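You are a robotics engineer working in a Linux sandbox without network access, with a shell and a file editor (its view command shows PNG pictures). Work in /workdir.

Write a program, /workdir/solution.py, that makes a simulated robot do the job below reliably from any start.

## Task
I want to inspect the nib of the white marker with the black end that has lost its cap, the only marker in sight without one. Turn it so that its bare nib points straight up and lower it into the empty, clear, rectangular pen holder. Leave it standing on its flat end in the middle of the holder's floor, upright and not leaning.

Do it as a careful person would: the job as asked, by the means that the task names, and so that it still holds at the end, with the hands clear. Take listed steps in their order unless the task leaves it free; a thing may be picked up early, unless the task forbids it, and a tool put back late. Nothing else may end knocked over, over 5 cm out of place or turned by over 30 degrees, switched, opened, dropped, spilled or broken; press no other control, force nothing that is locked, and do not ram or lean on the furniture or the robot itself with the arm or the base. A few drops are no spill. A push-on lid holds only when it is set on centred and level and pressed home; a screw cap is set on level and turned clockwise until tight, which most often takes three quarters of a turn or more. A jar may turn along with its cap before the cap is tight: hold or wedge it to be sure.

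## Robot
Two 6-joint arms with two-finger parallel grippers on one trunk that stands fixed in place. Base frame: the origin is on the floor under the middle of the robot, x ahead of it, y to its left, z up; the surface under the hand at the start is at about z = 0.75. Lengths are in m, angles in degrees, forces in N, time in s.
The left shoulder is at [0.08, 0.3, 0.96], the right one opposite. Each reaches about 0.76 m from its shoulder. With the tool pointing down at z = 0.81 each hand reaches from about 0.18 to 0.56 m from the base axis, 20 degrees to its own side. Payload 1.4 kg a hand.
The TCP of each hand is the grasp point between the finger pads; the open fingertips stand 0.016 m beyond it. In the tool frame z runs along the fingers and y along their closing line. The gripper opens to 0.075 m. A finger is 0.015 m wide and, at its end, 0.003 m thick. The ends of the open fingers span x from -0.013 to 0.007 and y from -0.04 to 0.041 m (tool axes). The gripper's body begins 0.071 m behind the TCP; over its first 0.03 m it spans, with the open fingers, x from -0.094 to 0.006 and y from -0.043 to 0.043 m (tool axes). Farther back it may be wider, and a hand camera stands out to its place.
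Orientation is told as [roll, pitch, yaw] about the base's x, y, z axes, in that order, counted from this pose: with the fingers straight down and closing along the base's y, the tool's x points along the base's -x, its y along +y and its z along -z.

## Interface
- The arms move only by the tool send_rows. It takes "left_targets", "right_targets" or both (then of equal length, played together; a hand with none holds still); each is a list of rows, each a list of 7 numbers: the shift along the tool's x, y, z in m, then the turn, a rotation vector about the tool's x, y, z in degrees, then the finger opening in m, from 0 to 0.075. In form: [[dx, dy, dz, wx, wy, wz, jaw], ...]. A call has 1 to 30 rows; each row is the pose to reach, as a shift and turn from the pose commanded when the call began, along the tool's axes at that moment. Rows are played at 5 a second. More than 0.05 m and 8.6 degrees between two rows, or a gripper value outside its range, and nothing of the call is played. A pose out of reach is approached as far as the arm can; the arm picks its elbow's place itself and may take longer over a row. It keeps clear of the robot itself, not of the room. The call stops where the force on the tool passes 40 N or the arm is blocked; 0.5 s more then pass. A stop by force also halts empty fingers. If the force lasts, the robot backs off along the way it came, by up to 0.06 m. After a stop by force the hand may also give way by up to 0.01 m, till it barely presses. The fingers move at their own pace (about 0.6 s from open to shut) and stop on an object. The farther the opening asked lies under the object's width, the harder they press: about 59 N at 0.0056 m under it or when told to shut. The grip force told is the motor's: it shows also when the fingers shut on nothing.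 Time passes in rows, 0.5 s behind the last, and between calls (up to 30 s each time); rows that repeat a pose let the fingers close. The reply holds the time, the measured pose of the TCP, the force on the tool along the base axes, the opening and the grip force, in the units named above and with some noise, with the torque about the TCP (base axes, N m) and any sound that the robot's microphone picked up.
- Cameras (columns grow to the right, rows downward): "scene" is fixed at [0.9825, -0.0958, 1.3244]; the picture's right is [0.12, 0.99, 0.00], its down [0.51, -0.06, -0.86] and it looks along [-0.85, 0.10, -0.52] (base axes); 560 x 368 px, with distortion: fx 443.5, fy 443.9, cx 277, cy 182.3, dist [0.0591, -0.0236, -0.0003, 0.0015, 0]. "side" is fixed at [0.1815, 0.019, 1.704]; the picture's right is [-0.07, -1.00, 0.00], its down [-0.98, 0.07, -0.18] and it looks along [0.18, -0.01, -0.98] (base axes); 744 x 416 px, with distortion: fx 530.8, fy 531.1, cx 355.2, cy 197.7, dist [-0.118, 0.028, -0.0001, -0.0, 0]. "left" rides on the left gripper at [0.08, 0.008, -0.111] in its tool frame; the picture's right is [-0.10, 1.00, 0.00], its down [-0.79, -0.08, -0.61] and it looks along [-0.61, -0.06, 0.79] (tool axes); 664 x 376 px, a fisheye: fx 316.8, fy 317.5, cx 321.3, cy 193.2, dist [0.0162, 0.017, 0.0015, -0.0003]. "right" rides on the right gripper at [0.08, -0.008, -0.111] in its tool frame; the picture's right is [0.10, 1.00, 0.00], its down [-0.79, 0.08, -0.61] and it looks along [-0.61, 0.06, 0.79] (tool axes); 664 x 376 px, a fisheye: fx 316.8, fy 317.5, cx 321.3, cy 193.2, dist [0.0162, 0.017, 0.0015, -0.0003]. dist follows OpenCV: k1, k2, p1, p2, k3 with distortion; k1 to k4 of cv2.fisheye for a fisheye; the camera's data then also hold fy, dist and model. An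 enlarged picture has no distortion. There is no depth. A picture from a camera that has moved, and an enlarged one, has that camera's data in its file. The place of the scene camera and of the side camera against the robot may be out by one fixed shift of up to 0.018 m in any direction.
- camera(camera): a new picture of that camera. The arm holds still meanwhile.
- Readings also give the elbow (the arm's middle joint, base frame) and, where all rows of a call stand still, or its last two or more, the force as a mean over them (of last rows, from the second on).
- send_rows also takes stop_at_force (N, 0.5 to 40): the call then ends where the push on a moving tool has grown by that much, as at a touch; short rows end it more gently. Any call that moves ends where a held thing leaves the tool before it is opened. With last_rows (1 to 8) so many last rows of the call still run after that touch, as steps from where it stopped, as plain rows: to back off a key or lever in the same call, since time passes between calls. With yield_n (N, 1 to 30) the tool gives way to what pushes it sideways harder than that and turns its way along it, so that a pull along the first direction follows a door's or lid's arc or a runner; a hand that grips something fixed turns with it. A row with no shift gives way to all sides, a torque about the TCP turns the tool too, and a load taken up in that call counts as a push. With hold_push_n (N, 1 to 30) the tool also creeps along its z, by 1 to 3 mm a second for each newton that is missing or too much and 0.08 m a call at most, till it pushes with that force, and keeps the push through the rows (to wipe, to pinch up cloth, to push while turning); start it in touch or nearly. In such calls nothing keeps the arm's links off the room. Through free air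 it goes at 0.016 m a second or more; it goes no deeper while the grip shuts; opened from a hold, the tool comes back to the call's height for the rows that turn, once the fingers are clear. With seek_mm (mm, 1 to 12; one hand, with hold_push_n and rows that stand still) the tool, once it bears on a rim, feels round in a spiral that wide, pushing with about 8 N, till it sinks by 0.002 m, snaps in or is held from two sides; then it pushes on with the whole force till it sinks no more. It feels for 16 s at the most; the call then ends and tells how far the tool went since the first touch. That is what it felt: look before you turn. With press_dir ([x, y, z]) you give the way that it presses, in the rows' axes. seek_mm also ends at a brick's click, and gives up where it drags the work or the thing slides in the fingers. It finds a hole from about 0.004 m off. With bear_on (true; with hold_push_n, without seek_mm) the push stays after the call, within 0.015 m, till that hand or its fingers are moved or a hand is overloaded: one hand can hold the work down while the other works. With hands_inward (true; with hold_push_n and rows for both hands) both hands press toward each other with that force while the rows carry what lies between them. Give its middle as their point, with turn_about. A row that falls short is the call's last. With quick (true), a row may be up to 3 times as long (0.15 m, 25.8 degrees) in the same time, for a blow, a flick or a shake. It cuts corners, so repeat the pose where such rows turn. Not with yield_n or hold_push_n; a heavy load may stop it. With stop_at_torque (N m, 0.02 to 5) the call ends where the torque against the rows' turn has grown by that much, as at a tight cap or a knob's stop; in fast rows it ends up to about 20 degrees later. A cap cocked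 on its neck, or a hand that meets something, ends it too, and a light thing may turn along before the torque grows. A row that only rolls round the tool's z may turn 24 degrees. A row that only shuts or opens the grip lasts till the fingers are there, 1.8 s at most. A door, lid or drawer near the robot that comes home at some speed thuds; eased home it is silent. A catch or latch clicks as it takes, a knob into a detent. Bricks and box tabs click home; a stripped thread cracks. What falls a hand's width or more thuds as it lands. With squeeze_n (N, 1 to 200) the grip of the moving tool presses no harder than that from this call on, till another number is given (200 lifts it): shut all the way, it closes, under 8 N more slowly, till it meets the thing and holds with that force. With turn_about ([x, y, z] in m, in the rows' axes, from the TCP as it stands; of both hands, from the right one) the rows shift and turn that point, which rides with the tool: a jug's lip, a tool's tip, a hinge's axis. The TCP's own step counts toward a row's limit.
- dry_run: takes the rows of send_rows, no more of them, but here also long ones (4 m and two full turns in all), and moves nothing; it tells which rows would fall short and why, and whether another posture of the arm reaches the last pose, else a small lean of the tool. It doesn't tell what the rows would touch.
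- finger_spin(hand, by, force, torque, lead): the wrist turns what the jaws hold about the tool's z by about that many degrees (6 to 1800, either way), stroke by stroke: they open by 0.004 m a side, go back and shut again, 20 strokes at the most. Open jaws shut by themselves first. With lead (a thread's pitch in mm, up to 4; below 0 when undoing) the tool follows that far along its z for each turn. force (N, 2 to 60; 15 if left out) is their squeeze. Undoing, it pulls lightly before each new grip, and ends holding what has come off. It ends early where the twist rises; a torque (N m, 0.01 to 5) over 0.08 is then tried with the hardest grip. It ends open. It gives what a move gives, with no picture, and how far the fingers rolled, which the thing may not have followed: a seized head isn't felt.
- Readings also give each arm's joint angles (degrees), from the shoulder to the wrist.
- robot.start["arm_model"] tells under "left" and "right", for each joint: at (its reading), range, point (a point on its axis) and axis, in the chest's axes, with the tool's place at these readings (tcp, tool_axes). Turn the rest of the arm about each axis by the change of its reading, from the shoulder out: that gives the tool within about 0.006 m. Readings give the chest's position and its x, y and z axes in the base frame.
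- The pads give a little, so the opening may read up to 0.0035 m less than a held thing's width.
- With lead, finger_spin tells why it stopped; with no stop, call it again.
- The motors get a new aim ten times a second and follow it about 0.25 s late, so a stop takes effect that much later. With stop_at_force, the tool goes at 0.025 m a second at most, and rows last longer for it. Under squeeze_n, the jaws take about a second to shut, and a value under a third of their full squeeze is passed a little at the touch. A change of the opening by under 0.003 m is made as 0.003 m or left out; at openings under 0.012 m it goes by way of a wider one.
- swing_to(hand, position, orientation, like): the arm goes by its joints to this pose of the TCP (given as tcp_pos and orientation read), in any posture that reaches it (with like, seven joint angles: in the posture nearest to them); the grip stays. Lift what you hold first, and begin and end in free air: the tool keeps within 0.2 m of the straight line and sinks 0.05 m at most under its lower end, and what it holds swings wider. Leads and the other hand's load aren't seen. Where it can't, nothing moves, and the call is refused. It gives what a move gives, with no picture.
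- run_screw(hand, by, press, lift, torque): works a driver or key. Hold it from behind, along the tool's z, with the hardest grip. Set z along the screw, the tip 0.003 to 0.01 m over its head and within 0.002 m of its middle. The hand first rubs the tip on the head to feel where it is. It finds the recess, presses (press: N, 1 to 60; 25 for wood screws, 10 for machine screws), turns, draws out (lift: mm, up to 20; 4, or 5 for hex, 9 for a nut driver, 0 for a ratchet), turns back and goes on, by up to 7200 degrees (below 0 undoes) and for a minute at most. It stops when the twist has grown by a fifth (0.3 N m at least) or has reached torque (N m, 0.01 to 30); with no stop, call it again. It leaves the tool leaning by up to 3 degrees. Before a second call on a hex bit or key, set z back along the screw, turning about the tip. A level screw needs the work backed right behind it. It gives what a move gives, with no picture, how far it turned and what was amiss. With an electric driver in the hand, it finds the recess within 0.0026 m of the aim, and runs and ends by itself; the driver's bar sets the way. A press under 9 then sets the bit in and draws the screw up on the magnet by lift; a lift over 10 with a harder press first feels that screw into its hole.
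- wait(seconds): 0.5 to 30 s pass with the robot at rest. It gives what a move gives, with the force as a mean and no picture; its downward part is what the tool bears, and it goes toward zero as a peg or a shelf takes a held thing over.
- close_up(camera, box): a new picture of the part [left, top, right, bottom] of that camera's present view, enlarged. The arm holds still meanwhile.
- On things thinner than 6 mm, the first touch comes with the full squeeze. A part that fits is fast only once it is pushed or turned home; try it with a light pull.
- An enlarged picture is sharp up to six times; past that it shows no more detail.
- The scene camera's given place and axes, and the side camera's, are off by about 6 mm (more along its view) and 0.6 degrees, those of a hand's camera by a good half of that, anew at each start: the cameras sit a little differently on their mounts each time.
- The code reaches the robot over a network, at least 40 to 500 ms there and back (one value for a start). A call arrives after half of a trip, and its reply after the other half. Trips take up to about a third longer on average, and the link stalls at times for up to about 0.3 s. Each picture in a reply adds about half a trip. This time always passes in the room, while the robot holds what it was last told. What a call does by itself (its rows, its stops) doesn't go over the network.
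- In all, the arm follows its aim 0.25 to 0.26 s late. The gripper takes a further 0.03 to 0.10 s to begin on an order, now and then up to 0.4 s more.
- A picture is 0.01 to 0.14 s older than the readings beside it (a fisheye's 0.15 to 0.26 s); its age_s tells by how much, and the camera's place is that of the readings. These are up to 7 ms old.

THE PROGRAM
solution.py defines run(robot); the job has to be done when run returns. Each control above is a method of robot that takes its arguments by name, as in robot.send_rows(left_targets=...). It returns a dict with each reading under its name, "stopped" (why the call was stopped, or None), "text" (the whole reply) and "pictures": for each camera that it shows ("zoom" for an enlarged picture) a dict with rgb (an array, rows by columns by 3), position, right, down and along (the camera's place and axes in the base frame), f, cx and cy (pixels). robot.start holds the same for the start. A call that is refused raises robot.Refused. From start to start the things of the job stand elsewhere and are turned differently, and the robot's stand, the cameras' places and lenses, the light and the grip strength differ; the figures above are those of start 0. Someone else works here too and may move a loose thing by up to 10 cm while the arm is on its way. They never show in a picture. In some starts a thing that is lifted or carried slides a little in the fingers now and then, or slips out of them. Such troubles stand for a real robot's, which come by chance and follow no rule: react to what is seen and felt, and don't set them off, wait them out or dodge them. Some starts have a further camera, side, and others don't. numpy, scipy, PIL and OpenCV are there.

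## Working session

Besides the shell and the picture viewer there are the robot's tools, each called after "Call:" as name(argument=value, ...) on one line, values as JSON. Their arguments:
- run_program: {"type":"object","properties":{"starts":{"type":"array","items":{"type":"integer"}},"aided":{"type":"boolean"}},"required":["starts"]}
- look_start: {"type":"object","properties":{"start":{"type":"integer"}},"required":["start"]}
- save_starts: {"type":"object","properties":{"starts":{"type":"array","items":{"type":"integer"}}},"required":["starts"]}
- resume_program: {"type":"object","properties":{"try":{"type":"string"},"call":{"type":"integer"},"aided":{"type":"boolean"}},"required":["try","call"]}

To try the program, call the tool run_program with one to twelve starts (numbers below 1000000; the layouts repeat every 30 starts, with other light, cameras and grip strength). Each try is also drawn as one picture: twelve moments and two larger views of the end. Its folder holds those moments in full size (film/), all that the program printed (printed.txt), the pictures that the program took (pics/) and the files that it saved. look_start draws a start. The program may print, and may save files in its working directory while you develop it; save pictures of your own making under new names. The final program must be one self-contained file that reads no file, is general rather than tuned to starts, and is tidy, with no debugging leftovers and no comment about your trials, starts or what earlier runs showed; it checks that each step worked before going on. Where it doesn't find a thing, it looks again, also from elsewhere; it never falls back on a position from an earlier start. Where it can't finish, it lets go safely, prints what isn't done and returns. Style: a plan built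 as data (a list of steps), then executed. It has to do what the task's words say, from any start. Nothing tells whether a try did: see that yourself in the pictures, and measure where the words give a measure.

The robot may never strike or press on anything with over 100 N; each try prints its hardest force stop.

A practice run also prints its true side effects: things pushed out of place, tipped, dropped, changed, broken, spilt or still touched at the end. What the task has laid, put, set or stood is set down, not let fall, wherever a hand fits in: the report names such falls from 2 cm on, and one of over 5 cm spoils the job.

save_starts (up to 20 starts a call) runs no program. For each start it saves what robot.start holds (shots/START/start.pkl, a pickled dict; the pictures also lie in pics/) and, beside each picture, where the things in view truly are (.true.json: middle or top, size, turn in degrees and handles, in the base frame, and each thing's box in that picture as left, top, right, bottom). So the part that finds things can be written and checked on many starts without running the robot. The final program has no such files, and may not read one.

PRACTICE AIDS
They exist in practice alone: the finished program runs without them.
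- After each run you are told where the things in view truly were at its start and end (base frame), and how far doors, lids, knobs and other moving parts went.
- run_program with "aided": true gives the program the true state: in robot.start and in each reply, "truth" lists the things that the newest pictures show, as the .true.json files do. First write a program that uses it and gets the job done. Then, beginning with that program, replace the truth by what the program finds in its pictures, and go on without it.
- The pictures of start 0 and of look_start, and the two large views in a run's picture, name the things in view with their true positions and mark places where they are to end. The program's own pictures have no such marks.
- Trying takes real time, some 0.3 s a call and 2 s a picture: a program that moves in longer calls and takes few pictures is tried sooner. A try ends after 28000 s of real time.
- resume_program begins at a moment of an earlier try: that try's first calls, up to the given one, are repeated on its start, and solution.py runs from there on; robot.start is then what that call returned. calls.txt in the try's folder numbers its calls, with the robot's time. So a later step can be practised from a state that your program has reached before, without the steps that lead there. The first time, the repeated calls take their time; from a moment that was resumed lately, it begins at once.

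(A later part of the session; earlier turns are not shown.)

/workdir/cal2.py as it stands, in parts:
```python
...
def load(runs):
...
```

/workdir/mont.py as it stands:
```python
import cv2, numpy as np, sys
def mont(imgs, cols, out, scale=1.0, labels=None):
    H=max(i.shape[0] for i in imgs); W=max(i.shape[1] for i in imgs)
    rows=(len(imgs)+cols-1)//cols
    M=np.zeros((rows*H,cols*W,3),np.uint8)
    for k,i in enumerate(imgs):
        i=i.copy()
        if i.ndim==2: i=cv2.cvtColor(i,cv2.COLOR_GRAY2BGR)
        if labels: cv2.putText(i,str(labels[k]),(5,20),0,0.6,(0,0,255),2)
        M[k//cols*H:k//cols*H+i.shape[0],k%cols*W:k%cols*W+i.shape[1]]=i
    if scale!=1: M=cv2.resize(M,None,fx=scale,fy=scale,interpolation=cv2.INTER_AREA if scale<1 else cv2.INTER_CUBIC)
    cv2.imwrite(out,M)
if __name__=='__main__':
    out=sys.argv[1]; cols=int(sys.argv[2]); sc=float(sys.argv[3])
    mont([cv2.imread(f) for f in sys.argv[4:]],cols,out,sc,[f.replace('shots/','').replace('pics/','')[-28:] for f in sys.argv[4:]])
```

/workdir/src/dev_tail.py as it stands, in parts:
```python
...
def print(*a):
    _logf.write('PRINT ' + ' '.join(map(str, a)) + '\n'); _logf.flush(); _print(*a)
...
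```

Call:
run_program(starts=[120000,147511,175022,202533,230044,257555,285066,312577,340088,367599,395110,422621], aided=false)

```text
start 120000: the program ran to its end; ended at 113 s after 73 calls; force stops 0; side effects: none; picture: runs/028_start120000/film.png
truly, at the start (base frame, m): black dry-wipe marker middle [0.457, 0.087, 0.758], turned -167.0 degrees; pen holder middle [0.388, -0.131, 0.801], turned -145.0 degrees; right desk drawer middle [0.529, -0.17, 0.652], slid to 0.0 (shut 0.0, open 0.32); scale tare key middle [0.673, 0.335, 0.766], slid to -0.0 (shut 0.0, open 0.002); charging pad middle [0.65, -0.485, 0.754], turned -90.0 degrees; scale power key middle [0.688, 0.446, 0.766], slid to -0.0 (shut 0.0, open 0.002); left desk drawer middle [0.529, 0.55, 0.652], slid to 0.0 (shut 0.0, open 0.32); desk scale middle [0.756, 0.38, 0.759], turned -98.0 degrees; exercise book's left page middle [0.739, 0.099, 0.754], its own corners [[0.627, 0.154, 0.753], [0.644, 0.017, 0.752], [0.852, 0.044, 0.752], [0.835, 0.18, 0.756]], 100% lying open; exercise book cover middle [0.74, 0.097, 0.752], turned to 0.0 degrees (shut 180.0, open 0.0); charging pad lead middle [0.751, -0.528, 0.752]
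truly, at the end (base frame, m): black dry-wipe marker middle [0.39, -0.133, 0.817], turned 125.0 degrees; pen holder middle [0.388, -0.131, 0.801], turned -145.0 degrees; scale tare key middle [0.673, 0.335, 0.766], slid to -0.0 (shut 0.0, open 0.002); scale power key middle [0.688, 0.446, 0.766], slid to -0.0 (shut 0.0, open 0.002); charging pad middle [0.65, -0.485, 0.754], turned -90.0 degrees; right desk drawer middle [0.529, -0.17, 0.652], slid to 0.0 (shut 0.0, open 0.32); desk scale middle [0.756, 0.38, 0.759], turned -98.0 degrees
truly, parts that move: right desk drawer slides from 0 (shut) to 320 (open) mm: 0 at the start, 0 to 0 on the way, 0 at the end; scale tare key slides from 0 (shut) to 2 (open) mm: -0 at the start, -0 to -0 on the way, -0 at the end; scale power key slides from 0 (shut) to 2 (open) mm: -0 at the start, -0 to -0 on the way, -0 at the end; left desk drawer slides from 0 (shut) to 320 (open) mm: 0 at the start, 0 to 0 on the way, 0 at the end; exercise book cover turns from 180 (shut) to 0 (open) degrees: 0 at the start, 0 to 0 on the way, 0 at the end
The marker stands nib up in the middle of the pen holder.

start 147511: the program ran to its end; ended at 115 s after 74 calls; force stops 0; side effects: none; picture: runs/028_start147511/film.png
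truly, at the start (base frame, m): black dry-wipe marker middle [0.407, 0.137, 0.758], turned -167.0 degrees; pen holder middle [0.509, -0.054, 0.801], turned -47.0 degrees; scale tare key middle [0.623, 0.385, 0.766], slid to -0.0 (shut 0.0, open 0.002); charging pad middle [0.6, -0.435, 0.754], turned -90.0 degrees; scale power key middle [0.638, 0.496, 0.766], slid to -0.0 (shut 0.0, open 0.002); exercise book's left page middle [0.689, 0.149, 0.754], its own corners [[0.577, 0.204, 0.753], [0.594, 0.067, 0.752], [0.802, 0.094, 0.752], [0.785, 0.23, 0.756]], 100% lying open; exercise book cover middle [0.69, 0.147, 0.752], turned to 0.0 degrees (shut 180.0, open 0.0); desk scale middle [0.706, 0.43, 0.759], turned -98.0 degrees; charging pad lead middle [0.701, -0.478, 0.752]; exercise book middle [0.707, 0.009, 0.752], turned -83.0 degrees; exercise book's right page middle [0.707, 0.01, 0.754], its own corners [[0.594, 0.066, 0.752], [0.611, -0.071, 0.754], [0.82, -0.045, 0.753], [0.802, 0.092, 0.752]], 100% lying open
truly, at the end (base frame, m): black dry-wipe marker middle [0.51, -0.054, 0.817], turned 77.0 degrees; pen holder middle [0.509, -0.054, 0.801], turned -47.0 degrees; scale tare key middle [0.623, 0.385, 0.766], slid to -0.0 (shut 0.0, open 0.002); charging pad middle [0.6, -0.435, 0.754], turned -90.0 degrees; scale power key middle [0.638, 0.496, 0.766], slid to -0.0 (shut 0.0, open 0.002); exercise book's left page middle [0.689, 0.149, 0.754], its own corners [[0.577, 0.204, 0.753], [0.594, 0.067, 0.752], [0.802, 0.094, 0.752], [0.785, 0.23, 0.756]], 100% lying open; exercise book cover middle [0.69, 0.147, 0.752], turned to 0.0 degrees (shut 180.0, open 0.0); desk scale middle [0.706, 0.43, 0.759], turned -98.0 degrees; charging pad lead middle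 [0.701, -0.478, 0.752]
truly, parts that move: scale tare key slides from 0 (shut) to 2 (open) mm: -0 at the start, -0 to -0 on the way, -0 at the end; scale power key slides from 0 (shut) to 2 (open) mm: -0 at the start, -0 to -0 on the way, -0 at the end; exercise book cover turns from 180 (shut) to 0 (open) degrees: 0 at the start, 0 to 0 on the way, 0 at the end; thumb stick turns from 0 (shut) to 20 (open) degrees: 0 at the start, 0 to 0 on the way, 0 at the end; controller back button slides from 0 (shut) to 2 (open) mm: -0 at the start, -0 to -0 on the way, -0 at the end; controller pairing button slides from 0 (shut) to 2 (open) mm: -0 at the start, -0 to -0 on the way, -0 at the end; controller power button slides from 0 (shut) to 2 (open) mm: -0 at the start, -0 to -0 on the way, -0 at the end
The marker stands nib up in the middle of the pen holder.

start 175022: the program ran to its end; ended at 145 s after 79 calls; force stops 0; side effects: none; picture: runs/028_start175022/film.png
truly, at the start (base frame, m): black dry-wipe marker middle [0.457, 0.037, 0.758], turned -167.0 degrees; pen holder middle [0.436, -0.241, 0.801], turned -28.0 degrees; right desk drawer middle [0.529, -0.22, 0.652], slid to 0.0 (shut 0.0, open 0.32); scale tare key middle [0.673, 0.285, 0.766], slid to -0.0 (shut 0.0, open 0.002); scale power key middle [0.688, 0.396, 0.766], slid to -0.0 (shut 0.0, open 0.002); left desk drawer middle [0.529, 0.5, 0.652], slid to 0.0 (shut 0.0, open 0.32); charging pad middle [0.65, -0.535, 0.754], turned -90.0 degrees; desk scale middle [0.756, 0.33, 0.759], turned -98.0 degrees; exercise book's right page middle [0.757, -0.09, 0.754], its own corners [[0.644, -0.034, 0.752], [0.661, -0.171, 0.754], [0.87, -0.145, 0.753], [0.852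, -0.008, 0.752]], 100% lying open; exercise book middle [0.757, -0.091, 0.752], turned -83.0 degrees; exercise book's left page middle [0.739, 0.049, 0.754], its own corners [[0.627, 0.104, 0.753], [0.644, -0.033, 0.752], [0.852, -0.006, 0.752], [0.835, 0.13, 0.756]], 100% lying open; exercise book cover middle [0.74, 0.047, 0.752], turned to 0.0 degrees (shut 180.0, open 0.0)
truly, at the end (base frame, m): black dry-wipe marker middle [0.432, -0.24, 0.817], turned 114.0 degrees; pen holder middle [0.436, -0.241, 0.801], turned -28.0 degrees; scale tare key middle [0.673, 0.285, 0.766], slid to -0.0 (shut 0.0, open 0.002); scale power key middle [0.688, 0.396, 0.766], slid to -0.0 (shut 0.0, open 0.002); right desk drawer middle [0.529, -0.22, 0.652], slid to 0.0 (shut 0.0, open 0.32); desk scale middle [0.756, 0.33, 0.759], turned -98.0 degrees; charging pad middle [0.65, -0.535, 0.754], turned -90.0 degrees
truly, parts that move: right desk drawer slides from 0 (shut) to 320 (open) mm: 0 at the start, 0 to 0 on the way, 0 at the end; scale tare key slides from 0 (shut) to 2 (open) mm: -0 at the start, -0 to -0 on the way, -0 at the end; scale power key slides from 0 (shut) to 2 (open) mm: -0 at the start, -0 to -0 on the way, -0 at the end; left desk drawer slides from 0 (shut) to 320 (open) mm: 0 at the start, 0 to 0 on the way, 0 at the end; exercise book cover turns from 180 (shut) to 0 (open) degrees: 0 at the start, 0 to 0 on the way, 0 at the end
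The marker stands nib up in the middle of the pen holder.

start 202533: the program ran to its end; ended at 147 s after 73 calls; force stops 0; side effects: none; picture: runs/028_start202533/film.png
truly, at the start (base frame, m): black dry-wipe marker middle [0.407, 0.087, 0.758], turned -167.0 degrees; pen holder middle [0.473, -0.201, 0.801], turned -3.0 degrees; scale tare key middle [0.623, 0.335, 0.766], slid to -0.0 (shut 0.0, open 0.002); scale power key middle [0.638, 0.446, 0.766], slid to -0.0 (shut 0.0, open 0.002); charging pad middle [0.6, -0.485, 0.754], turned -90.0 degrees; desk scale middle [0.706, 0.38, 0.759], turned -98.0 degrees; exercise book's left page middle [0.689, 0.099, 0.754], its own corners [[0.577, 0.154, 0.753], [0.594, 0.017, 0.752], [0.802, 0.044, 0.752], [0.785, 0.18, 0.756]], 100% lying open; exercise book cover middle [0.69, 0.097, 0.752], turned to 0.0 degrees (shut 180.0, open 0.0); charging pad lead middle [0.701, -0.528, 0.752]; exercise book's right page middle [0.707, -0.04, 0.754], its own corners [[0.594, 0.016, 0.752], [0.611, -0.121, 0.754], [0.82, -0.095, 0.753], [0.802, 0.042, 0.752]], 100% lying open; exercise book middle [0.707, -0.041, 0.752], turned -83.0 degrees; game controller middle [0.812, -0.237, 0.768], turned -90.0 degrees
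truly, at the end (base frame, m): black dry-wipe marker middle [0.474, -0.202, 0.817], turned 126.0 degrees; pen holder middle [0.473, -0.201, 0.801], turned -3.0 degrees; scale tare key middle [0.623, 0.335, 0.766], slid to -0.0 (shut 0.0, open 0.002); scale power key middle [0.638, 0.446, 0.766], slid to -0.0 (shut 0.0, open 0.002); charging pad middle [0.6, -0.485, 0.754], turned -90.0 degrees; desk scale middle [0.706, 0.38, 0.759], turned -98.0 degrees; exercise book's left page middle [0.689, 0.099, 0.754], its own corners [[0.577, 0.154, 0.753], [0.594, 0.017, 0.752], [0.802, 0.044, 0.752], [0.785, 0.18, 0.756]], 100% lying open; exercise book cover middle [0.69, 0.097, 0.752], turned to 0.0 degrees (shut 180.0, open 0.0)
truly, parts that move: scale tare key slides from 0 (shut) to 2 (open) mm: -0 at the start, -0 to -0 on the way, -0 at the end; scale power key slides from 0 (shut) to 2 (open) mm: -0 at the start, -0 to -0 on the way, -0 at the end; exercise book cover turns from 180 (shut) to 0 (open) degrees: 0 at the start, 0 to 0 on the way, 0 at the end; thumb stick turns from 0 (shut) to 20 (open) degrees: 0 at the start, 0 to 0 on the way, 0 at the end; controller back button slides from 0 (shut) to 2 (open) mm: -0 at the start, -0 to -0 on the way, -0 at the end; controller pairing button slides from 0 (shut) to 2 (open) mm: -0 at the start, -0 to -0 on the way, -0 at the end; controller power button slides from 0 (shut) to 2 (open) mm: -0 at the start, -0 to -0 on the way, -0 at the end
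The marker stands nib up in the middle of the pen holder.

start 230044: the program ran to its end; ended at 152 s after 75 calls; force stops 0; side effects: none; picture: runs/028_start230044/film.png
truly, at the start (base frame, m): black dry-wipe marker middle [0.457, 0.037, 0.758], turned -167.0 degrees; pen holder middle [0.385, -0.086, 0.801], turned -96.0 degrees; right desk drawer middle [0.529, -0.22, 0.652], slid to 0.0 (shut 0.0, open 0.32); scale tare key middle [0.673, 0.285, 0.766], slid to -0.0 (shut 0.0, open 0.002); scale power key middle [0.688, 0.396, 0.766], slid to -0.0 (shut 0.0, open 0.002); left desk drawer middle [0.529, 0.5, 0.652], slid to 0.0 (shut 0.0, open 0.32); charging pad middle [0.65, -0.535, 0.754], turned -90.0 degrees; desk scale middle [0.756, 0.33, 0.759], turned -98.0 degrees; exercise book's right page middle [0.757, -0.09, 0.754], its own corners [[0.644, -0.034, 0.752], [0.661, -0.171, 0.754], [0.87, -0.145, 0.753], [0.852, -0.008, 0.752]], 100% lying open; exercise book middle [0.757, -0.091, 0.752], turned -83.0 degrees; exercise book's left page middle [0.739, 0.049, 0.754], its own corners [[0.627, 0.104, 0.753], [0.644, -0.033, 0.752], [0.852, -0.006, 0.752], [0.835, 0.13, 0.756]], 100% lying open; exercise book cover middle [0.74, 0.047, 0.752], turned to 0.0 degrees (shut 180.0, open 0.0)
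truly, at the end (base frame, m): black dry-wipe marker middle [0.385, -0.086, 0.817], turned 110.0 degrees; pen holder middle [0.385, -0.086, 0.801], turned -96.0 degrees; scale tare key middle [0.673, 0.285, 0.766], slid to -0.0 (shut 0.0, open 0.002); scale power key middle [0.688, 0.396, 0.766], slid to -0.0 (shut 0.0, open 0.002); right desk drawer middle [0.529, -0.22, 0.652], slid to 0.0 (shut 0.0, open 0.32); charging pad middle [0.65, -0.535, 0.754], turned -90.0 degrees; desk scale middle [0.756, 0.33, 0.759], turned -98.0 degrees
truly, parts that move: right desk drawer slides from 0 (shut) to 320 (open) mm: 0 at the start, 0 to 0 on the way, 0 at the end; scale tare key slides from 0 (shut) to 2 (open) mm: -0 at the start, -0 to -0 on the way, -0 at the end; scale power key slides from 0 (shut) to 2 (open) mm: -0 at the start, -0 to -0 on the way, -0 at the end; left desk drawer slides from 0 (shut) to 320 (open) mm: 0 at the start, 0 to 0 on the way, 0 at the end; exercise book cover turns from 180 (shut) to 0 (open) degrees: 0 at the start, 0 to 0 on the way, 0 at the end
The marker stands nib up in the middle of the pen holder.

start 257555: the program ran to its end; ended at 111 s after 70 calls; force stops 0; side effects: none; picture: runs/028_start257555/film.png
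truly, at the start (base frame, m): black dry-wipe marker middle [0.457, 0.037, 0.758], turned -167.0 degrees; pen holder middle [0.494, -0.139, 0.801], turned -25.0 degrees; scale tare key middle [0.673, 0.285, 0.766], slid to -0.0 (shut 0.0, open 0.002); scale power key middle [0.688, 0.396, 0.766], slid to -0.0 (shut 0.0, open 0.002); charging pad middle [0.65, -0.535, 0.754], turned -90.0 degrees; desk scale middle [0.756, 0.33, 0.759], turned -98.0 degrees; exercise book's right page middle [0.757, -0.09, 0.754], its own corners [[0.644, -0.034, 0.752], [0.661, -0.171, 0.754], [0.87, -0.145, 0.753], [0.852, -0.008, 0.752]], 100% lying open; exercise book middle [0.757, -0.091, 0.752], turned -83.0 degrees; exercise book's left page middle [0.739, 0.049, 0.754], its own corners [[0.627, 0.104, 0.753], [0.644, -0.033, 0.752], [0.852, -0.006, 0.752], [0.835, 0.13, 0.756]], 100% lying open; exercise book cover middle [0.74, 0.047, 0.752], turned to 0.0 degrees (shut 180.0, open 0.0)
truly, at the end (base frame, m): black dry-wipe marker middle [0.495, -0.139, 0.817], turned 28.0 degrees; pen holder middle [0.494, -0.139, 0.801], turned -25.0 degrees; scale tare key middle [0.673, 0.285, 0.766], slid to -0.0 (shut 0.0, open 0.002); scale power key middle [0.688, 0.396, 0.766], slid to -0.0 (shut 0.0, open 0.002); desk scale middle [0.756, 0.33, 0.759], turned -98.0 degrees; charging pad middle [0.65, -0.535, 0.754], turned -90.0 degrees
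truly, parts that move: scale tare key slides from 0 (shut) to 2 (open) mm: -0 at the start, -0 to -0 on the way, -0 at the end; scale power key slides from 0 (shut) to 2 (open) mm: -0 at the start, -0 to -0 on the way, -0 at the end; exercise book cover turns from 180 (shut) to 0 (open) degrees: 0 at the start, 0 to 0 on the way, 0 at the end
The marker stands nib up in the middle of the pen holder.

start 285066: the program ran to its end; ended at 134 s after 75 calls; force stops 0; side effects: none; picture: runs/028_start285066/film.png
truly, at the start (base frame, m): black dry-wipe marker middle [0.457, 0.037, 0.758], turned -167.0 degrees; pen holder middle [0.473, -0.072, 0.801], turned -34.0 degrees; scale tare key middle [0.673, 0.285, 0.766], slid to -0.0 (shut 0.0, open 0.002); scale power key middle [0.688, 0.396, 0.766], slid to -0.0 (shut 0.0, open 0.002); charging pad middle [0.65, -0.535, 0.754], turned -90.0 degrees; desk scale middle [0.756, 0.33, 0.759], turned -98.0 degrees; exercise book's right page middle [0.757, -0.09, 0.754], its own corners [[0.644, -0.034, 0.752], [0.661, -0.171, 0.754], [0.87, -0.145, 0.753], [0.852, -0.008, 0.752]], 100% lying open; exercise book middle [0.757, -0.091, 0.752], turned -83.0 degrees; exercise book's left page middle [0.739, 0.049, 0.754], its own corners [[0.627, 0.104, 0.753], [0.644, -0.033, 0.752], [0.852, -0.006, 0.752], [0.835, 0.13, 0.756]], 100% lying open; exercise book cover middle [0.74, 0.047, 0.752], turned to 0.0 degrees (shut 180.0, open 0.0)
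truly, at the end (base frame, m): black dry-wipe marker middle [0.476, -0.071, 0.817], turned 82.0 degrees; pen holder middle [0.473, -0.072, 0.801], turned -34.0 degrees; scale tare key middle [0.673, 0.285, 0.766], slid to -0.0 (shut 0.0, open 0.002); scale power key middle [0.688, 0.396, 0.766], slid to -0.0 (shut 0.0, open 0.002); charging pad middle [0.65, -0.535, 0.754], turned -90.0 degrees; desk scale middle [0.756, 0.33, 0.759], turned -98.0 degrees
truly, parts that move: scale tare key slides from 0 (shut) to 2 (open) mm: -0 at the start, -0 to -0 on the way, -0 at the end; scale power key slides from 0 (shut) to 2 (open) mm: -0 at the start, -0 to -0 on the way, -0 at the end; exercise book cover turns from 180 (shut) to 0 (open) degrees: 0 at the start, 0 to 0 on the way, 0 at the end
The marker stands nib up in the middle of the pen holder.

start 312577: the program ran to its end; ended at 195 s after 117 calls; force stops 0; side effects: none; picture: runs/028_start312577/film.png
truly, at the start (base frame, m): black dry-wipe marker middle [0.507, 0.087, 0.758], turned -167.0 degrees; pen holder middle [0.477, -0.129, 0.801], turned -120.0 degrees; right desk drawer middle [0.579, -0.17, 0.652], slid to 0.0 (shut 0.0, open 0.32); scale tare key middle [0.723, 0.335, 0.766], slid to -0.0 (shut 0.0, open 0.002); charging pad middle [0.7, -0.485, 0.754], turned -90.0 degrees; left desk drawer middle [0.579, 0.55, 0.652], slid to 0.0 (shut 0.0, open 0.32); scale power key middle [0.738, 0.446, 0.766], slid to -0.0 (shut 0.0, open 0.002); desk scale middle [0.806, 0.38, 0.759], turned -98.0 degrees
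truly, at the end (base frame, m): black dry-wipe marker middle [0.474, -0.129, 0.817], turned 31.0 degrees; pen holder middle [0.475, -0.129, 0.801], turned -120.0 degrees; scale tare key middle [0.723, 0.335, 0.766], slid to -0.0 (shut 0.0, open 0.002); right desk drawer middle [0.579, -0.17, 0.652], slid to 0.0 (shut 0.0, open 0.32); charging pad middle [0.7, -0.485, 0.754], turned -90.0 degrees; scale power key middle [0.738, 0.446, 0.766], slid to -0.0 (shut 0.0, open 0.002)
truly, parts that move: right desk drawer slides from 0 (shut) to 320 (open) mm: 0 at the start, 0 to 0 on the way, 0 at the end; scale tare key slides from 0 (shut) to 2 (open) mm: -0 at the start, -0 to -0 on the way, -0 at the end; left desk drawer slides from 0 (shut) to 320 (open) mm: 0 at the start, 0 to 0 on the way, 0 at the end; scale power key slides from 0 (shut) to 2 (open) mm: -0 at the start, -0 to -0 on the way, -0 at the end; exercise book cover turns from 180 (shut) to 0 (open) degrees: 0 at the start, 0 to 0 on the way, 0 at the end
Could not stand it on the holder's floor: the marker came down off the middle or leaning.
The marker stands nib up in the middle of the pen holder.

start 340088: the program ran to its end; ended at 111 s after 73 calls; force stops 0; side effects: none; picture: runs/028_start340088/film.png
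truly, at the start (base frame, m): black dry-wipe marker middle [0.457, 0.137, 0.758], turned -167.0 degrees; pen holder middle [0.386, -0.106, 0.801], turned 44.0 degrees; scale tare key middle [0.673, 0.385, 0.766], slid to -0.0 (shut 0.0, open 0.002); charging pad middle [0.65, -0.435, 0.754], turned -90.0 degrees; right desk drawer middle [0.529, -0.12, 0.652], slid to 0.0 (shut 0.0, open 0.32); scale power key middle [0.688, 0.496, 0.766], slid to -0.0 (shut 0.0, open 0.002); exercise book's left page middle [0.739, 0.149, 0.754], its own corners [[0.627, 0.204, 0.753], [0.644, 0.067, 0.752], [0.852, 0.094, 0.752], [0.835, 0.23, 0.756]], 100% lying open; exercise book cover middle [0.74, 0.147, 0.752], turned to 0.0 degrees (shut 180.0, open 0.0); desk scale middle [0.756, 0.43, 0.759], turned -98.0 degrees; charging pad lead middle [0.751, -0.478, 0.752]
truly, at the end (base frame, m): black dry-wipe marker middle [0.389, -0.105, 0.817], turned 93.0 degrees; pen holder middle [0.386, -0.106, 0.801], turned 44.0 degrees; scale tare key middle [0.673, 0.385, 0.766], slid to -0.0 (shut 0.0, open 0.002); charging pad middle [0.65, -0.435, 0.754], turned -90.0 degrees; scale power key middle [0.688, 0.496, 0.766], slid to -0.0 (shut 0.0, open 0.002); right desk drawer middle [0.529, -0.12, 0.652], slid to 0.0 (shut 0.0, open 0.32)
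truly, parts that move: scale tare key slides from 0 (shut) to 2 (open) mm: -0 at the start, -0 to -0 on the way, -0 at the end; right desk drawer slides from 0 (shut) to 320 (open) mm: 0 at the start, 0 to 0 on the way, 0 at the end; scale power key slides from 0 (shut) to 2 (open) mm: -0 at the start, -0 to -0 on the way, -0 at the end; exercise book cover turns from 180 (shut) to 0 (open) degrees: 0 at the start, 0 to 0 on the way, 0 at the end
The marker stands nib up in the middle of the pen holder.

start 367599: the program ran to its end; ended at 115 s after 74 calls; force stops 0; side effects: none; picture: runs/028_start367599/film.png
truly, at the start (base frame, m): black dry-wipe marker middle [0.457, 0.087, 0.758], turned -167.0 degrees; pen holder middle [0.513, -0.03, 0.801], turned -43.0 degrees; scale tare key middle [0.673, 0.335, 0.766], slid to -0.0 (shut 0.0, open 0.002); charging pad middle [0.65, -0.485, 0.754], turned -90.0 degrees; scale power key middle [0.688, 0.446, 0.766], slid to -0.0 (shut 0.0, open 0.002); desk scale middle [0.756, 0.38, 0.759], turned -98.0 degrees; exercise book's left page middle [0.739, 0.099, 0.754], its own corners [[0.627, 0.154, 0.753], [0.644, 0.017, 0.752], [0.852, 0.044, 0.752], [0.835, 0.18, 0.756]], 100% lying open; exercise book cover middle [0.74, 0.097, 0.752], turned to 0.0 degrees (shut 180.0, open 0.0); charging pad lead middle [0.751, -0.528, 0.752]
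truly, at the end (base frame, m): black dry-wipe marker middle [0.515, -0.031, 0.817], turned 98.0 degrees; pen holder middle [0.513, -0.03, 0.801], turned -43.0 degrees; scale tare key middle [0.673, 0.335, 0.766], slid to -0.0 (shut 0.0, open 0.002); scale power key middle [0.688, 0.446, 0.766], slid to -0.0 (shut 0.0, open 0.002); charging pad middle [0.65, -0.485, 0.754], turned -90.0 degrees; desk scale middle [0.756, 0.38, 0.759], turned -98.0 degrees
truly, parts that move: scale tare key slides from 0 (shut) to 2 (open) mm: -0 at the start, -0 to -0 on the way, -0 at the end; scale power key slides from 0 (shut) to 2 (open) mm: -0 at the start, -0 to -0 on the way, -0 at the end; exercise book cover turns from 180 (shut) to 0 (open) degrees: 0 at the start, 0 to 0 on the way, 0 at the end; controller pairing button slides from 0 (shut) to 2 (open) mm: -0 at the start, -0 to -0 on the way, -0 at the end; thumb stick turns from 0 (shut) to 20 (open) degrees: 0 at the start, 0 to 0 on the way, 0 at the end
The marker stands nib up in the middle of the pen holder.

start 395110: the program ran to its end; ended at 133 s after 74 calls; force stops 0; side effects: none; picture: runs/028_start395110/film.png
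truly, at the start (base frame, m): black dry-wipe marker middle [0.457, 0.087, 0.758], turned -167.0 degrees; pen holder middle [0.482, -0.167, 0.801], turned -29.0 degrees; scale tare key middle [0.673, 0.335, 0.766], slid to -0.0 (shut 0.0, open 0.002); charging pad middle [0.65, -0.485, 0.754], turned -90.0 degrees; scale power key middle [0.688, 0.446, 0.766], slid to -0.0 (shut 0.0, open 0.002); desk scale middle [0.756, 0.38, 0.759], turned -98.0 degrees; exercise book's left page middle [0.739, 0.099, 0.754], its own corners [[0.627, 0.154, 0.753], [0.644, 0.017, 0.752], [0.852, 0.044, 0.752], [0.835, 0.18, 0.756]], 100% lying open; exercise book cover middle [0.74, 0.097, 0.752], turned to 0.0 degrees (shut 180.0, open 0.0); charging pad lead middle [0.751, -0.528, 0.752]
truly, at the end (base frame, m): black dry-wipe marker middle [0.483, -0.167, 0.817], turned 7.0 degrees; pen holder middle [0.482, -0.167, 0.801], turned -29.0 degrees; scale tare key middle [0.673, 0.335, 0.766], slid to -0.0 (shut 0.0, open 0.002); charging pad middle [0.65, -0.485, 0.754], turned -90.0 degrees; scale power key middle [0.688, 0.446, 0.766], slid to -0.0 (shut 0.0, open 0.002); desk scale middle [0.756, 0.38, 0.759], turned -98.0 degrees
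truly, parts that move: scale tare key slides from 0 (shut) to 2 (open) mm: -0 at the start, -0 to -0 on the way, -0 at the end; scale power key slides from 0 (shut) to 2 (open) mm: -0 at the start, -0 to -0 on the way, -0 at the end; exercise book cover turns from 180 (shut) to 0 (open) degrees: 0 at the start, 0 to 0 on the way, 0 at the end; controller back button slides from 0 (shut) to 2 (open) mm: -0 at the start, -0 to -0 on the way, -0 at the end; controller pairing button slides from 0 (shut) to 2 (open) mm: -0 at the start, -0 to -0 on the way, -0 at the end; thumb stick turns from 0 (shut) to 20 (open) degrees: 0 at the start, 0 to 0 on the way, 0 at the end; controller power button slides from 0 (shut) to 2 (open) mm: -0 at the start, -0 to -0 on the way, -0 at the end
The marker stands nib up in the middle of the pen holder.

start 422621: the program ran to its end; ended at 124 s after 86 calls; force stops 0; side effects: none; picture: runs/028_start422621/film.png
truly, at the start (base frame, m): black dry-wipe marker middle [0.407, 0.137, 0.758], turned -167.0 degrees; pen holder middle [0.417, -0.118, 0.801], turned 142.0 degrees; scale tare key middle [0.623, 0.385, 0.766], slid to -0.0 (shut 0.0, open 0.002); charging pad middle [0.6, -0.435, 0.754], turned -90.0 degrees; right desk drawer middle [0.479, -0.12, 0.652], slid to 0.0 (shut 0.0, open 0.32); scale power key middle [0.638, 0.496, 0.766], slid to -0.0 (shut 0.0, open 0.002); exercise book's left page middle [0.689, 0.149, 0.754], its own corners [[0.577, 0.204, 0.753], [0.594, 0.067, 0.752], [0.802, 0.094, 0.752], [0.785, 0.23, 0.756]], 100% lying open; exercise book cover middle [0.69, 0.147, 0.752], turned to 0.0 degrees (shut 180.0, open 0.0); desk scale middle [0.706, 0.43, 0.759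], turned -98.0 degrees; charging pad lead middle [0.701, -0.478, 0.752]; left desk drawer middle [0.479, 0.6, 0.652], slid to 0.0 (shut 0.0, open 0.32); exercise book middle [0.707, 0.009, 0.752], turned -83.0 degrees; exercise book's right page middle [0.707, 0.01, 0.754], its own corners [[0.594, 0.066, 0.752], [0.611, -0.071, 0.754], [0.82, -0.045, 0.753], [0.802, 0.092, 0.752]], 100% lying open
truly, at the end (base frame, m): black dry-wipe marker middle [0.415, -0.119, 0.817], turned 7.0 degrees; pen holder middle [0.417, -0.119, 0.801], turned 141.0 degrees; scale tare key middle [0.623, 0.385, 0.766], slid to -0.0 (shut 0.0, open 0.002); charging pad middle [0.6, -0.435, 0.754], turned -90.0 degrees; scale power key middle [0.638, 0.496, 0.766], slid to -0.0 (shut 0.0, open 0.002); exercise book's left page middle [0.689, 0.149, 0.754], its own corners [[0.577, 0.204, 0.753], [0.594, 0.067, 0.752], [0.802, 0.094, 0.752], [0.785, 0.23, 0.756]], 100% lying open; desk scale middle [0.706, 0.43, 0.759], turned -98.0 degrees; exercise book cover middle [0.69, 0.147, 0.752], turned to 0.0 degrees (shut 180.0, open 0.0); right desk drawer middle [0.479, -0.12, 0.652], slid to 0.0 (shut 0.0, open 0.32); charging pad lead middle [0.701, -0.478, 0.752]
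truly, parts that move: scale tare key slides from 0 (shut) to 2 (open) mm: -0 at the start, -0 to -0 on the way, -0 at the end; right desk drawer slides from 0 (shut) to 320 (open) mm: 0 at the start, 0 to 0 on the way, 0 at the end; scale power key slides from 0 (shut) to 2 (open) mm: -0 at the start, -0 to -0 on the way, -0 at the end; exercise book cover turns from 180 (shut) to 0 (open) degrees: 0 at the start, 0 to 0 on the way, 0 at the end; left desk drawer slides from 0 (shut) to 320 (open) mm: 0 at the start, 0 to 0 on the way, 0 at the end; thumb stick turns from 0 (shut) to 20 (open) degrees: 0 at the start, 0 to 0 on the way, 0 at the end; controller back button slides from 0 (shut) to 2 (open) mm: -0 at the start, -0 to -0 on the way, -0 at the end; controller pairing button slides from 0 (shut) to 2 (open) mm: -0 at the start, -0 to -0 on the way, -0 at the end
The marker stands nib up in the middle of the pen holder.
```

```bash
cd /workdir && md5sum solution.py && ls runs/028_start312577 runs/028_start312577/pics | head -120 && cut -c1-200 runs/028_start312577/calls.txt | sed -n 40,120p
```

```text
157b4403a92fdfdd5029b372d86f759f  solution.py
runs/028_start312577:
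calls.txt
film
film.png
pics
printed.txt
solution.py

runs/028_start312577/pics:
000_left.json
000_left.png
000_right.json
000_right.png
000_scene.json
000_scene.png
000_side.json
000_side.png
001_side.json
001_side.png
002_zoom.json
002_zoom.png
003_side.json
003_side.png
004_zoom.json
004_zoom.png
007_zoom.json
007_zoom.png
008_zoom.json
008_zoom.png
011_zoom.json
011_zoom.png
013_zoom.json
013_zoom.png
015_zoom.json
015_zoom.png
019_zoom.json
019_zoom.png
020_zoom.json
020_zoom.png
025_zoom.json
025_zoom.png
026_zoom.json
026_zoom.png
029_zoom.json
029_zoom.png
031_zoom.json
031_zoom.png
034_zoom.json
034_zoom.png
038_zoom.json
038_zoom.png
045_zoom.json
045_zoom.png
046_zoom.json
046_zoom.png
050_zoom.json
050_zoom.png
051_zoom.json
051_zoom.png
053_zoom.json
053_zoom.png
054_zoom.json
054_zoom.png
055_zoom.json
055_zoom.png
060_zoom.json
060_zoom.png
061_zoom.json
061_zoom.png
062_zoom.json
062_zoom.png
065_zoom.json
065_zoom.png
066_zoom.json
066_zoom.png
068_zoom.json
068_zoom.png
070_zoom.json
070_zoom.png
071_zoom.json
071_zoom.png
072_zoom.json
072_zoom.png
079_zoom.json
079_zoom.png
080_zoom.json
080_zoom.png
081_zoom.json
081_zoom.png
084_zoom.json
084_zoom.png
085_zoom.json
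085_zoom.png
086_zoom.json
086_zoom.png
095_zoom.json
095_zoom.png
096_zoom.json
096_zoom.png
100_zoom.json
100_zoom.png
101_zoom.json
101_zoom.png
103_zoom.json
103_zoom.png
104_zoom.json
104_zoom.png
105_zoom.json
105_zoom.png
109_zoom.json
109_zoom.png
110_zoom.json
110_zoom.png
111_zoom.json
111_zoom.png
115_zoom.json
115_zoom.png
116_zoom.json
116_zoom.png
117_zoom.json
40 74.8 s close_up
41 83.9 s close_up
42 87.8 s close_up
43 88.3 s close_up
44 89.9 s close_up
45 94.5 s send_rows
46 95.6 s send_rows
47 95.7 s close_up
48 96.2 s close_up
49 96.7 s close_up
50 99.0 s send_rows
51 100.1 s send_rows
52 100.3 s close_up
53 100.8 s close_up
54 101.4 s close_up
55 103.7 s send_rows
56 103.8 s close_up
57 104.4 s close_up
58 104.9 s close_up
59 106.7 s send_rows
60 107.8 s send_rows
61 108.9 s send_rows
62 110.0 s send_rows
63 111.1 s send_rows
64 111.3 s close_up
65 111.9 s close_up
66 112.3 s close_up
67 114.4 s send_rows
68 114.5 s close_up
69 115.1 s close_up
70 115.6 s close_up
71 118.2 s wait
72 120.3 s send_rows
73 122.4 s send_rows
74 124.5 s send_rows
75 126.6 s send_rows
76 130.1 s send_rows
77 130.6 s close_up
78 131.0 s close_up
79 134.6 s send_rows
80 138.9 s send_rows
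81 139.1 s close_up
82 147.9 s close_up
83 151.8 s close_up
84 152.4 s close_up
85 154.4 s close_up
86 160.4 s send_rows
87 161.7 s send_rows
88 161.8 s close_up
89 162.4 s close_up
90 162.9 s close_up
91 165.2 s send_rows
92 166.3 s send_rows
93 167.4 s send_rows
94 167.6 s close_up
95 168.1 s close_up
96 168.7 s close_up
97 170.7 s send_rows
98 171.8 s send_rows
99 172.0 s close_up
100 172.6 s close_up
101 173.1 s close_up
102 174.9 s send_rows
103 176.0 s send_rows
104 176.2 s close_up
105 176.7 s close_up
106 177.2 s close_up
107 179.5 s send_rows
108 179.7 s close_up
109 180.2 s close_up
110 180.6 s close_up
111 182.7 s send_rows
112 184.0 s send_rows
113 187.3 s send_rows
114 189.8 s send_rows
115 190.0 s close_up
116 190.6 s close_up
117 194.5 s send_rows
```

View /workdir/runs/028_start312577/film.png

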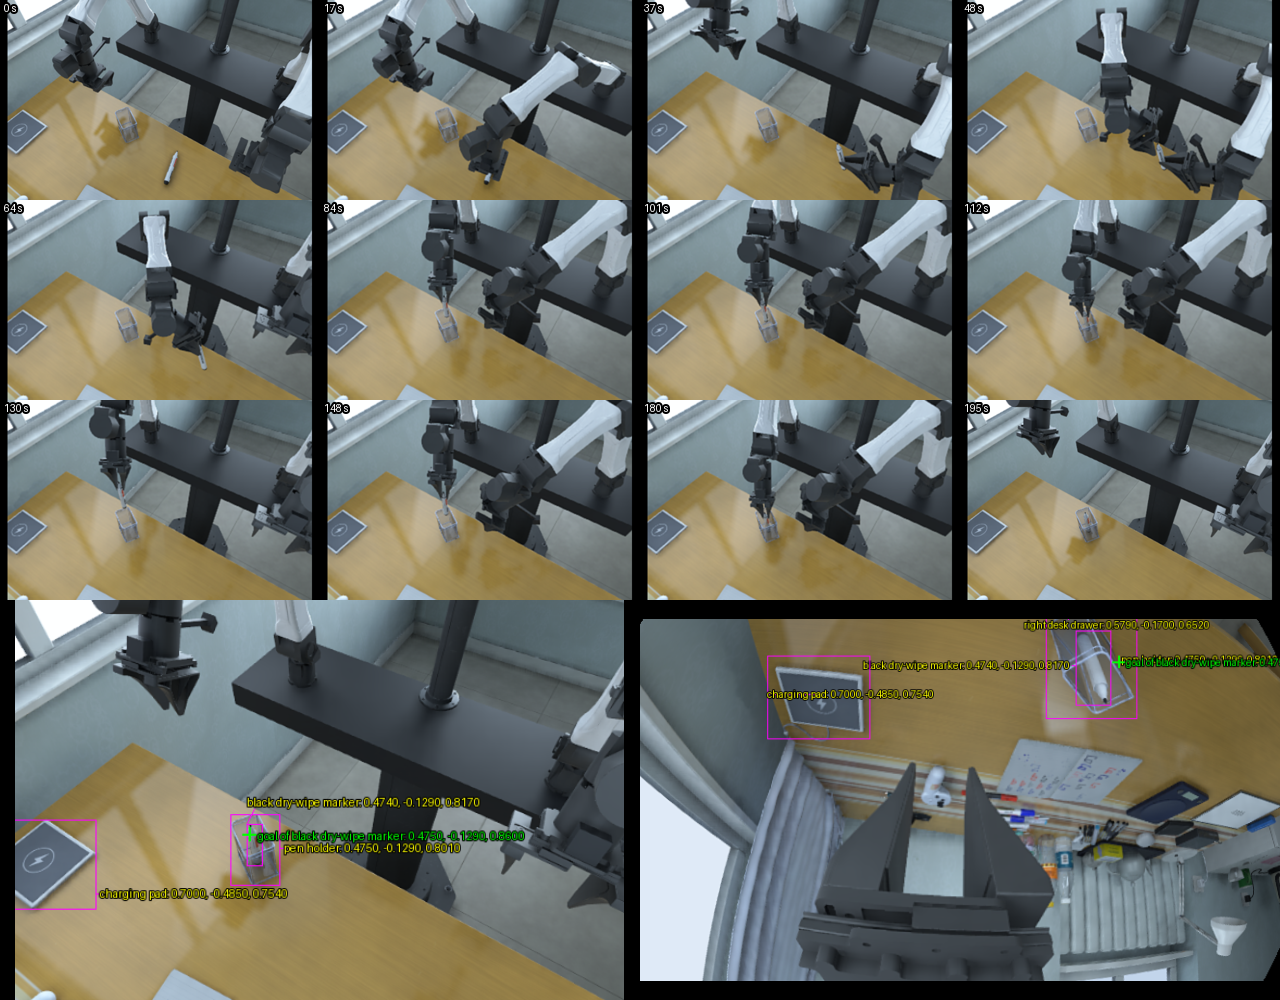

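```bash
cd /workdir && P=runs/028_start312577/pics && ls $P/*.png | sed -n '30,60p' | tr '\n' ' ' && python3 - <<'E'
import json,glob
for f in sorted(glob.glob('runs/028_start312577/pics/0[5-7]*_zoom.json')):
    d=json.load(open(f)); print(f[-13:], [round(v,4) for v in d['position']], round(d['f']))
E
python3 mont.py view/m.png 3 0.6 $P/060_zoom.png $P/061_zoom.png $P/062_zoom.png $P/065_zoom.png $P/066_zoom.png $P/068_zoom.png $P/070_zoom.png $P/071_zoom.png $P/072_zoom.png; cut -c1-60 runs/028_start422621/calls.txt | sed -n 30,90p | awk '{printf "%s:%s ", $1,$4}'
```

```text
runs/028_start312577/pics/061_zoom.png runs/028_start312577/pics/062_zoom.png runs/028_start312577/pics/065_zoom.png runs/028_start312577/pics/066_zoom.png runs/028_start312577/pics/068_zoom.png runs/028_start312577/pics/070_zoom.png runs/028_start312577/pics/071_zoom.png runs/028_start312577/pics/072_zoom.png runs/028_start312577/pics/079_zoom.png runs/028_start312577/pics/080_zoom.png runs/028_start312577/pics/081_zoom.png runs/028_start312577/pics/084_zoom.png runs/028_start312577/pics/085_zoom.png runs/028_start312577/pics/086_zoom.png runs/028_start312577/pics/095_zoom.png runs/028_start312577/pics/096_zoom.png runs/028_start312577/pics/100_zoom.png runs/028_start312577/pics/101_zoom.png runs/028_start312577/pics/103_zoom.png runs/028_start312577/pics/104_zoom.png runs/028_start312577/pics/105_zoom.png runs/028_start312577/pics/109_zoom.png runs/028_start312577/pics/110_zoom.png runs/028_start312577/pics/111_zoom.png runs/028_start312577/pics/115_zoom.png runs/028_start312577/pics/116_zoom.png runs/028_start312577/pics/117_zoom.png runs/028_start312577/pics/121_zoom.png runs/028_start312577/pics/122_zoom.png runs/028_start312577/pics/123_zoom.png runs/028_start312577/pics/126_zoom.png 050_zoom.json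 [0.3715, 0.1348, 0.9394] 624
051_zoom.json [0.7971, 0.233, 1.5478] 1429
053_zoom.json [0.3711, 0.1348, 0.9385] 541
054_zoom.json [0.7971, 0.233, 1.5478] 1254
055_zoom.json [0.3565, -0.1777, 1.0119] 387
060_zoom.json [0.3709, 0.1348, 0.9382] 720
061_zoom.json [0.7971, 0.233, 1.5478] 1654
062_zoom.json [0.3514, -0.1958, 1.0143] 559
065_zoom.json [0.371, 0.1346, 0.9367] 922
066_zoom.json [0.7971, 0.233, 1.5478] 1945
068_zoom.json [0.3513, -0.1958, 0.9678] 556
070_zoom.json [0.3709, 0.1347, 0.9366] 1154
071_zoom.json [0.7971, 0.233, 1.5478] 1945
072_zoom.json [0.3516, -0.1953, 0.9293] 552
079_zoom.json [0.3709, 0.1351, 0.9362] 1188
30:close_up 31:close_up 32:send_rows 33:close_up 34:send_rows 35:send_rows 36:close_up 37:send_rows 38:send_rows 39:send_rows 40:close_up 41:send_rows 42:close_up 43:send_rows 44:send_rows 45:send_rows 46:send_rows 47:close_up 48:close_up 49:close_up 50:send_rows 51:send_rows 52:close_up 53:close_up 54:close_up 55:close_up 56:send_rows 57:send_rows 58:close_up 59:close_up 60:send_rows 61:send_rows 62:close_up 63:close_up 64:send_rows 65:close_up 66:close_up 67:send_rows 68:send_rows 69:send_rows 70:send_rows 71:send_rows 72:close_up 73:close_up 74:send_rows 75:send_rows 76:close_up 77:close_up 78:send_rows 79:close_up 80:close_up 81:send_rows 82:send_rows 83:send_rows 84:send_rows 85:close_up 86:send_rows 
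```

View /workdir/view/m.png

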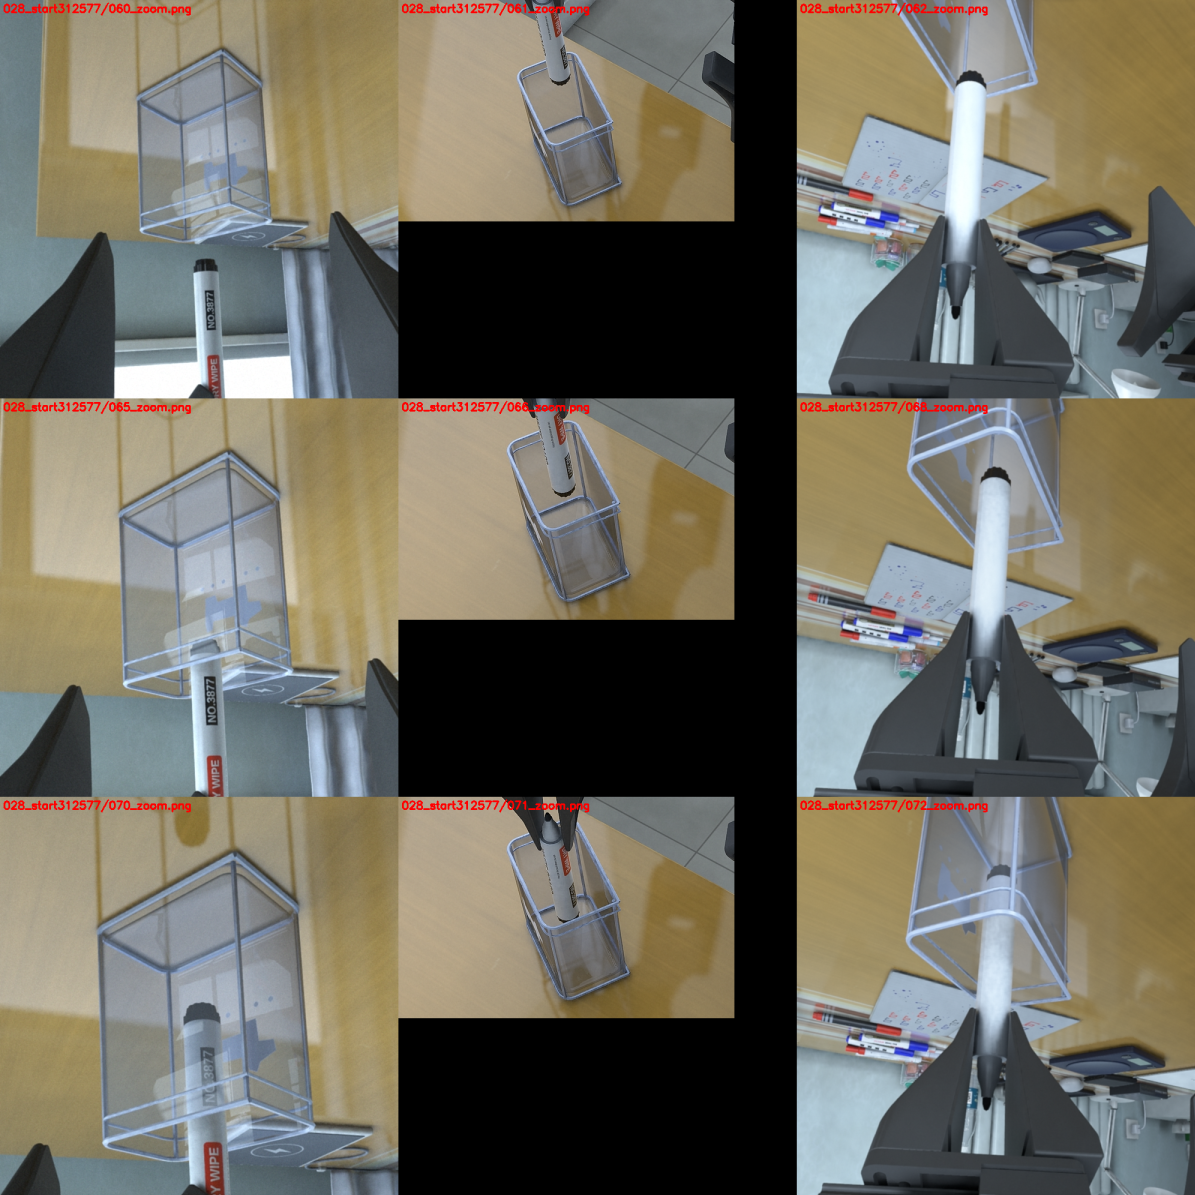

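```bash
cd /workdir && P=runs/028_start312577/pics && python3 - <<'E'
import json,glob
for n in (79,80,81,84,85,86,95,96,100,101,103,104,105):
    d=json.load(open(f'runs/028_start312577/pics/{n:03d}_zoom.json')); print(n, [round(v,4) for v in d['position']], [round(v,3) for v in d['along']], round(d['f']), round(d['cx']), round(d['cy']))
E
python3 mont.py view/m.png 3 0.7 $P/079_zoom.png $P/080_zoom.png $P/081_zoom.png $P/084_zoom.png $P/085_zoom.png $P/086_zoom.png; ls $P/*.png | tail -18 | tr '\n' ' '
```

```text
79 [0.3709, 0.1351, 0.9362] [0.368, -0.921, -0.13] 1188 364 713
80 [0.7971, 0.233, 1.5478] [-0.528, -0.342, -0.777] 1945 548 -31
81 [0.3498, -0.1953, 0.9014] [0.853, 0.484, -0.197] 543 355 424
84 [0.3709, 0.135, 0.9362] [0.367, -0.921, -0.13] 1221 365 722
85 [0.7971, 0.233, 1.5478] [-0.528, -0.342, -0.777] 1992 554 -36
86 [0.3477, -0.1966, 0.8917] [0.849, 0.488, -0.204] 558 357 433
95 [0.3488, -0.1968, 1.0498] [0.846, 0.489, -0.213] 503 329 395
96 [0.7971, 0.233, 1.5478] [-0.528, -0.342, -0.777] 1429 473 4
100 [0.378, 0.1369, 0.9378] [0.354, -0.915, -0.193] 625 342 474
101 [0.7971, 0.233, 1.5478] [-0.528, -0.342, -0.777] 1429 472 4
103 [0.3774, 0.1363, 0.9371] [0.352, -0.916, -0.195] 550 354 392
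104 [0.7971, 0.233, 1.5478] [-0.528, -0.342, -0.777] 1245 451 69
105 [0.3477, -0.1815, 1.0151] [0.855, 0.462, -0.237] 396 291 343
runs/028_start312577/pics/105_zoom.png runs/028_start312577/pics/109_zoom.png runs/028_start312577/pics/110_zoom.png runs/028_start312577/pics/111_zoom.png runs/028_start312577/pics/115_zoom.png runs/028_start312577/pics/116_zoom.png runs/028_start312577/pics/117_zoom.png runs/028_start312577/pics/121_zoom.png runs/028_start312577/pics/122_zoom.png runs/028_start312577/pics/123_zoom.png runs/028_start312577/pics/126_zoom.png runs/028_start312577/pics/127_zoom.png runs/028_start312577/pics/128_zoom.png runs/028_start312577/pics/130_zoom.png runs/028_start312577/pics/131_zoom.png runs/028_start312577/pics/133_zoom.png runs/028_start312577/pics/139_zoom.png runs/028_start312577/pics/140_zoom.png 
```

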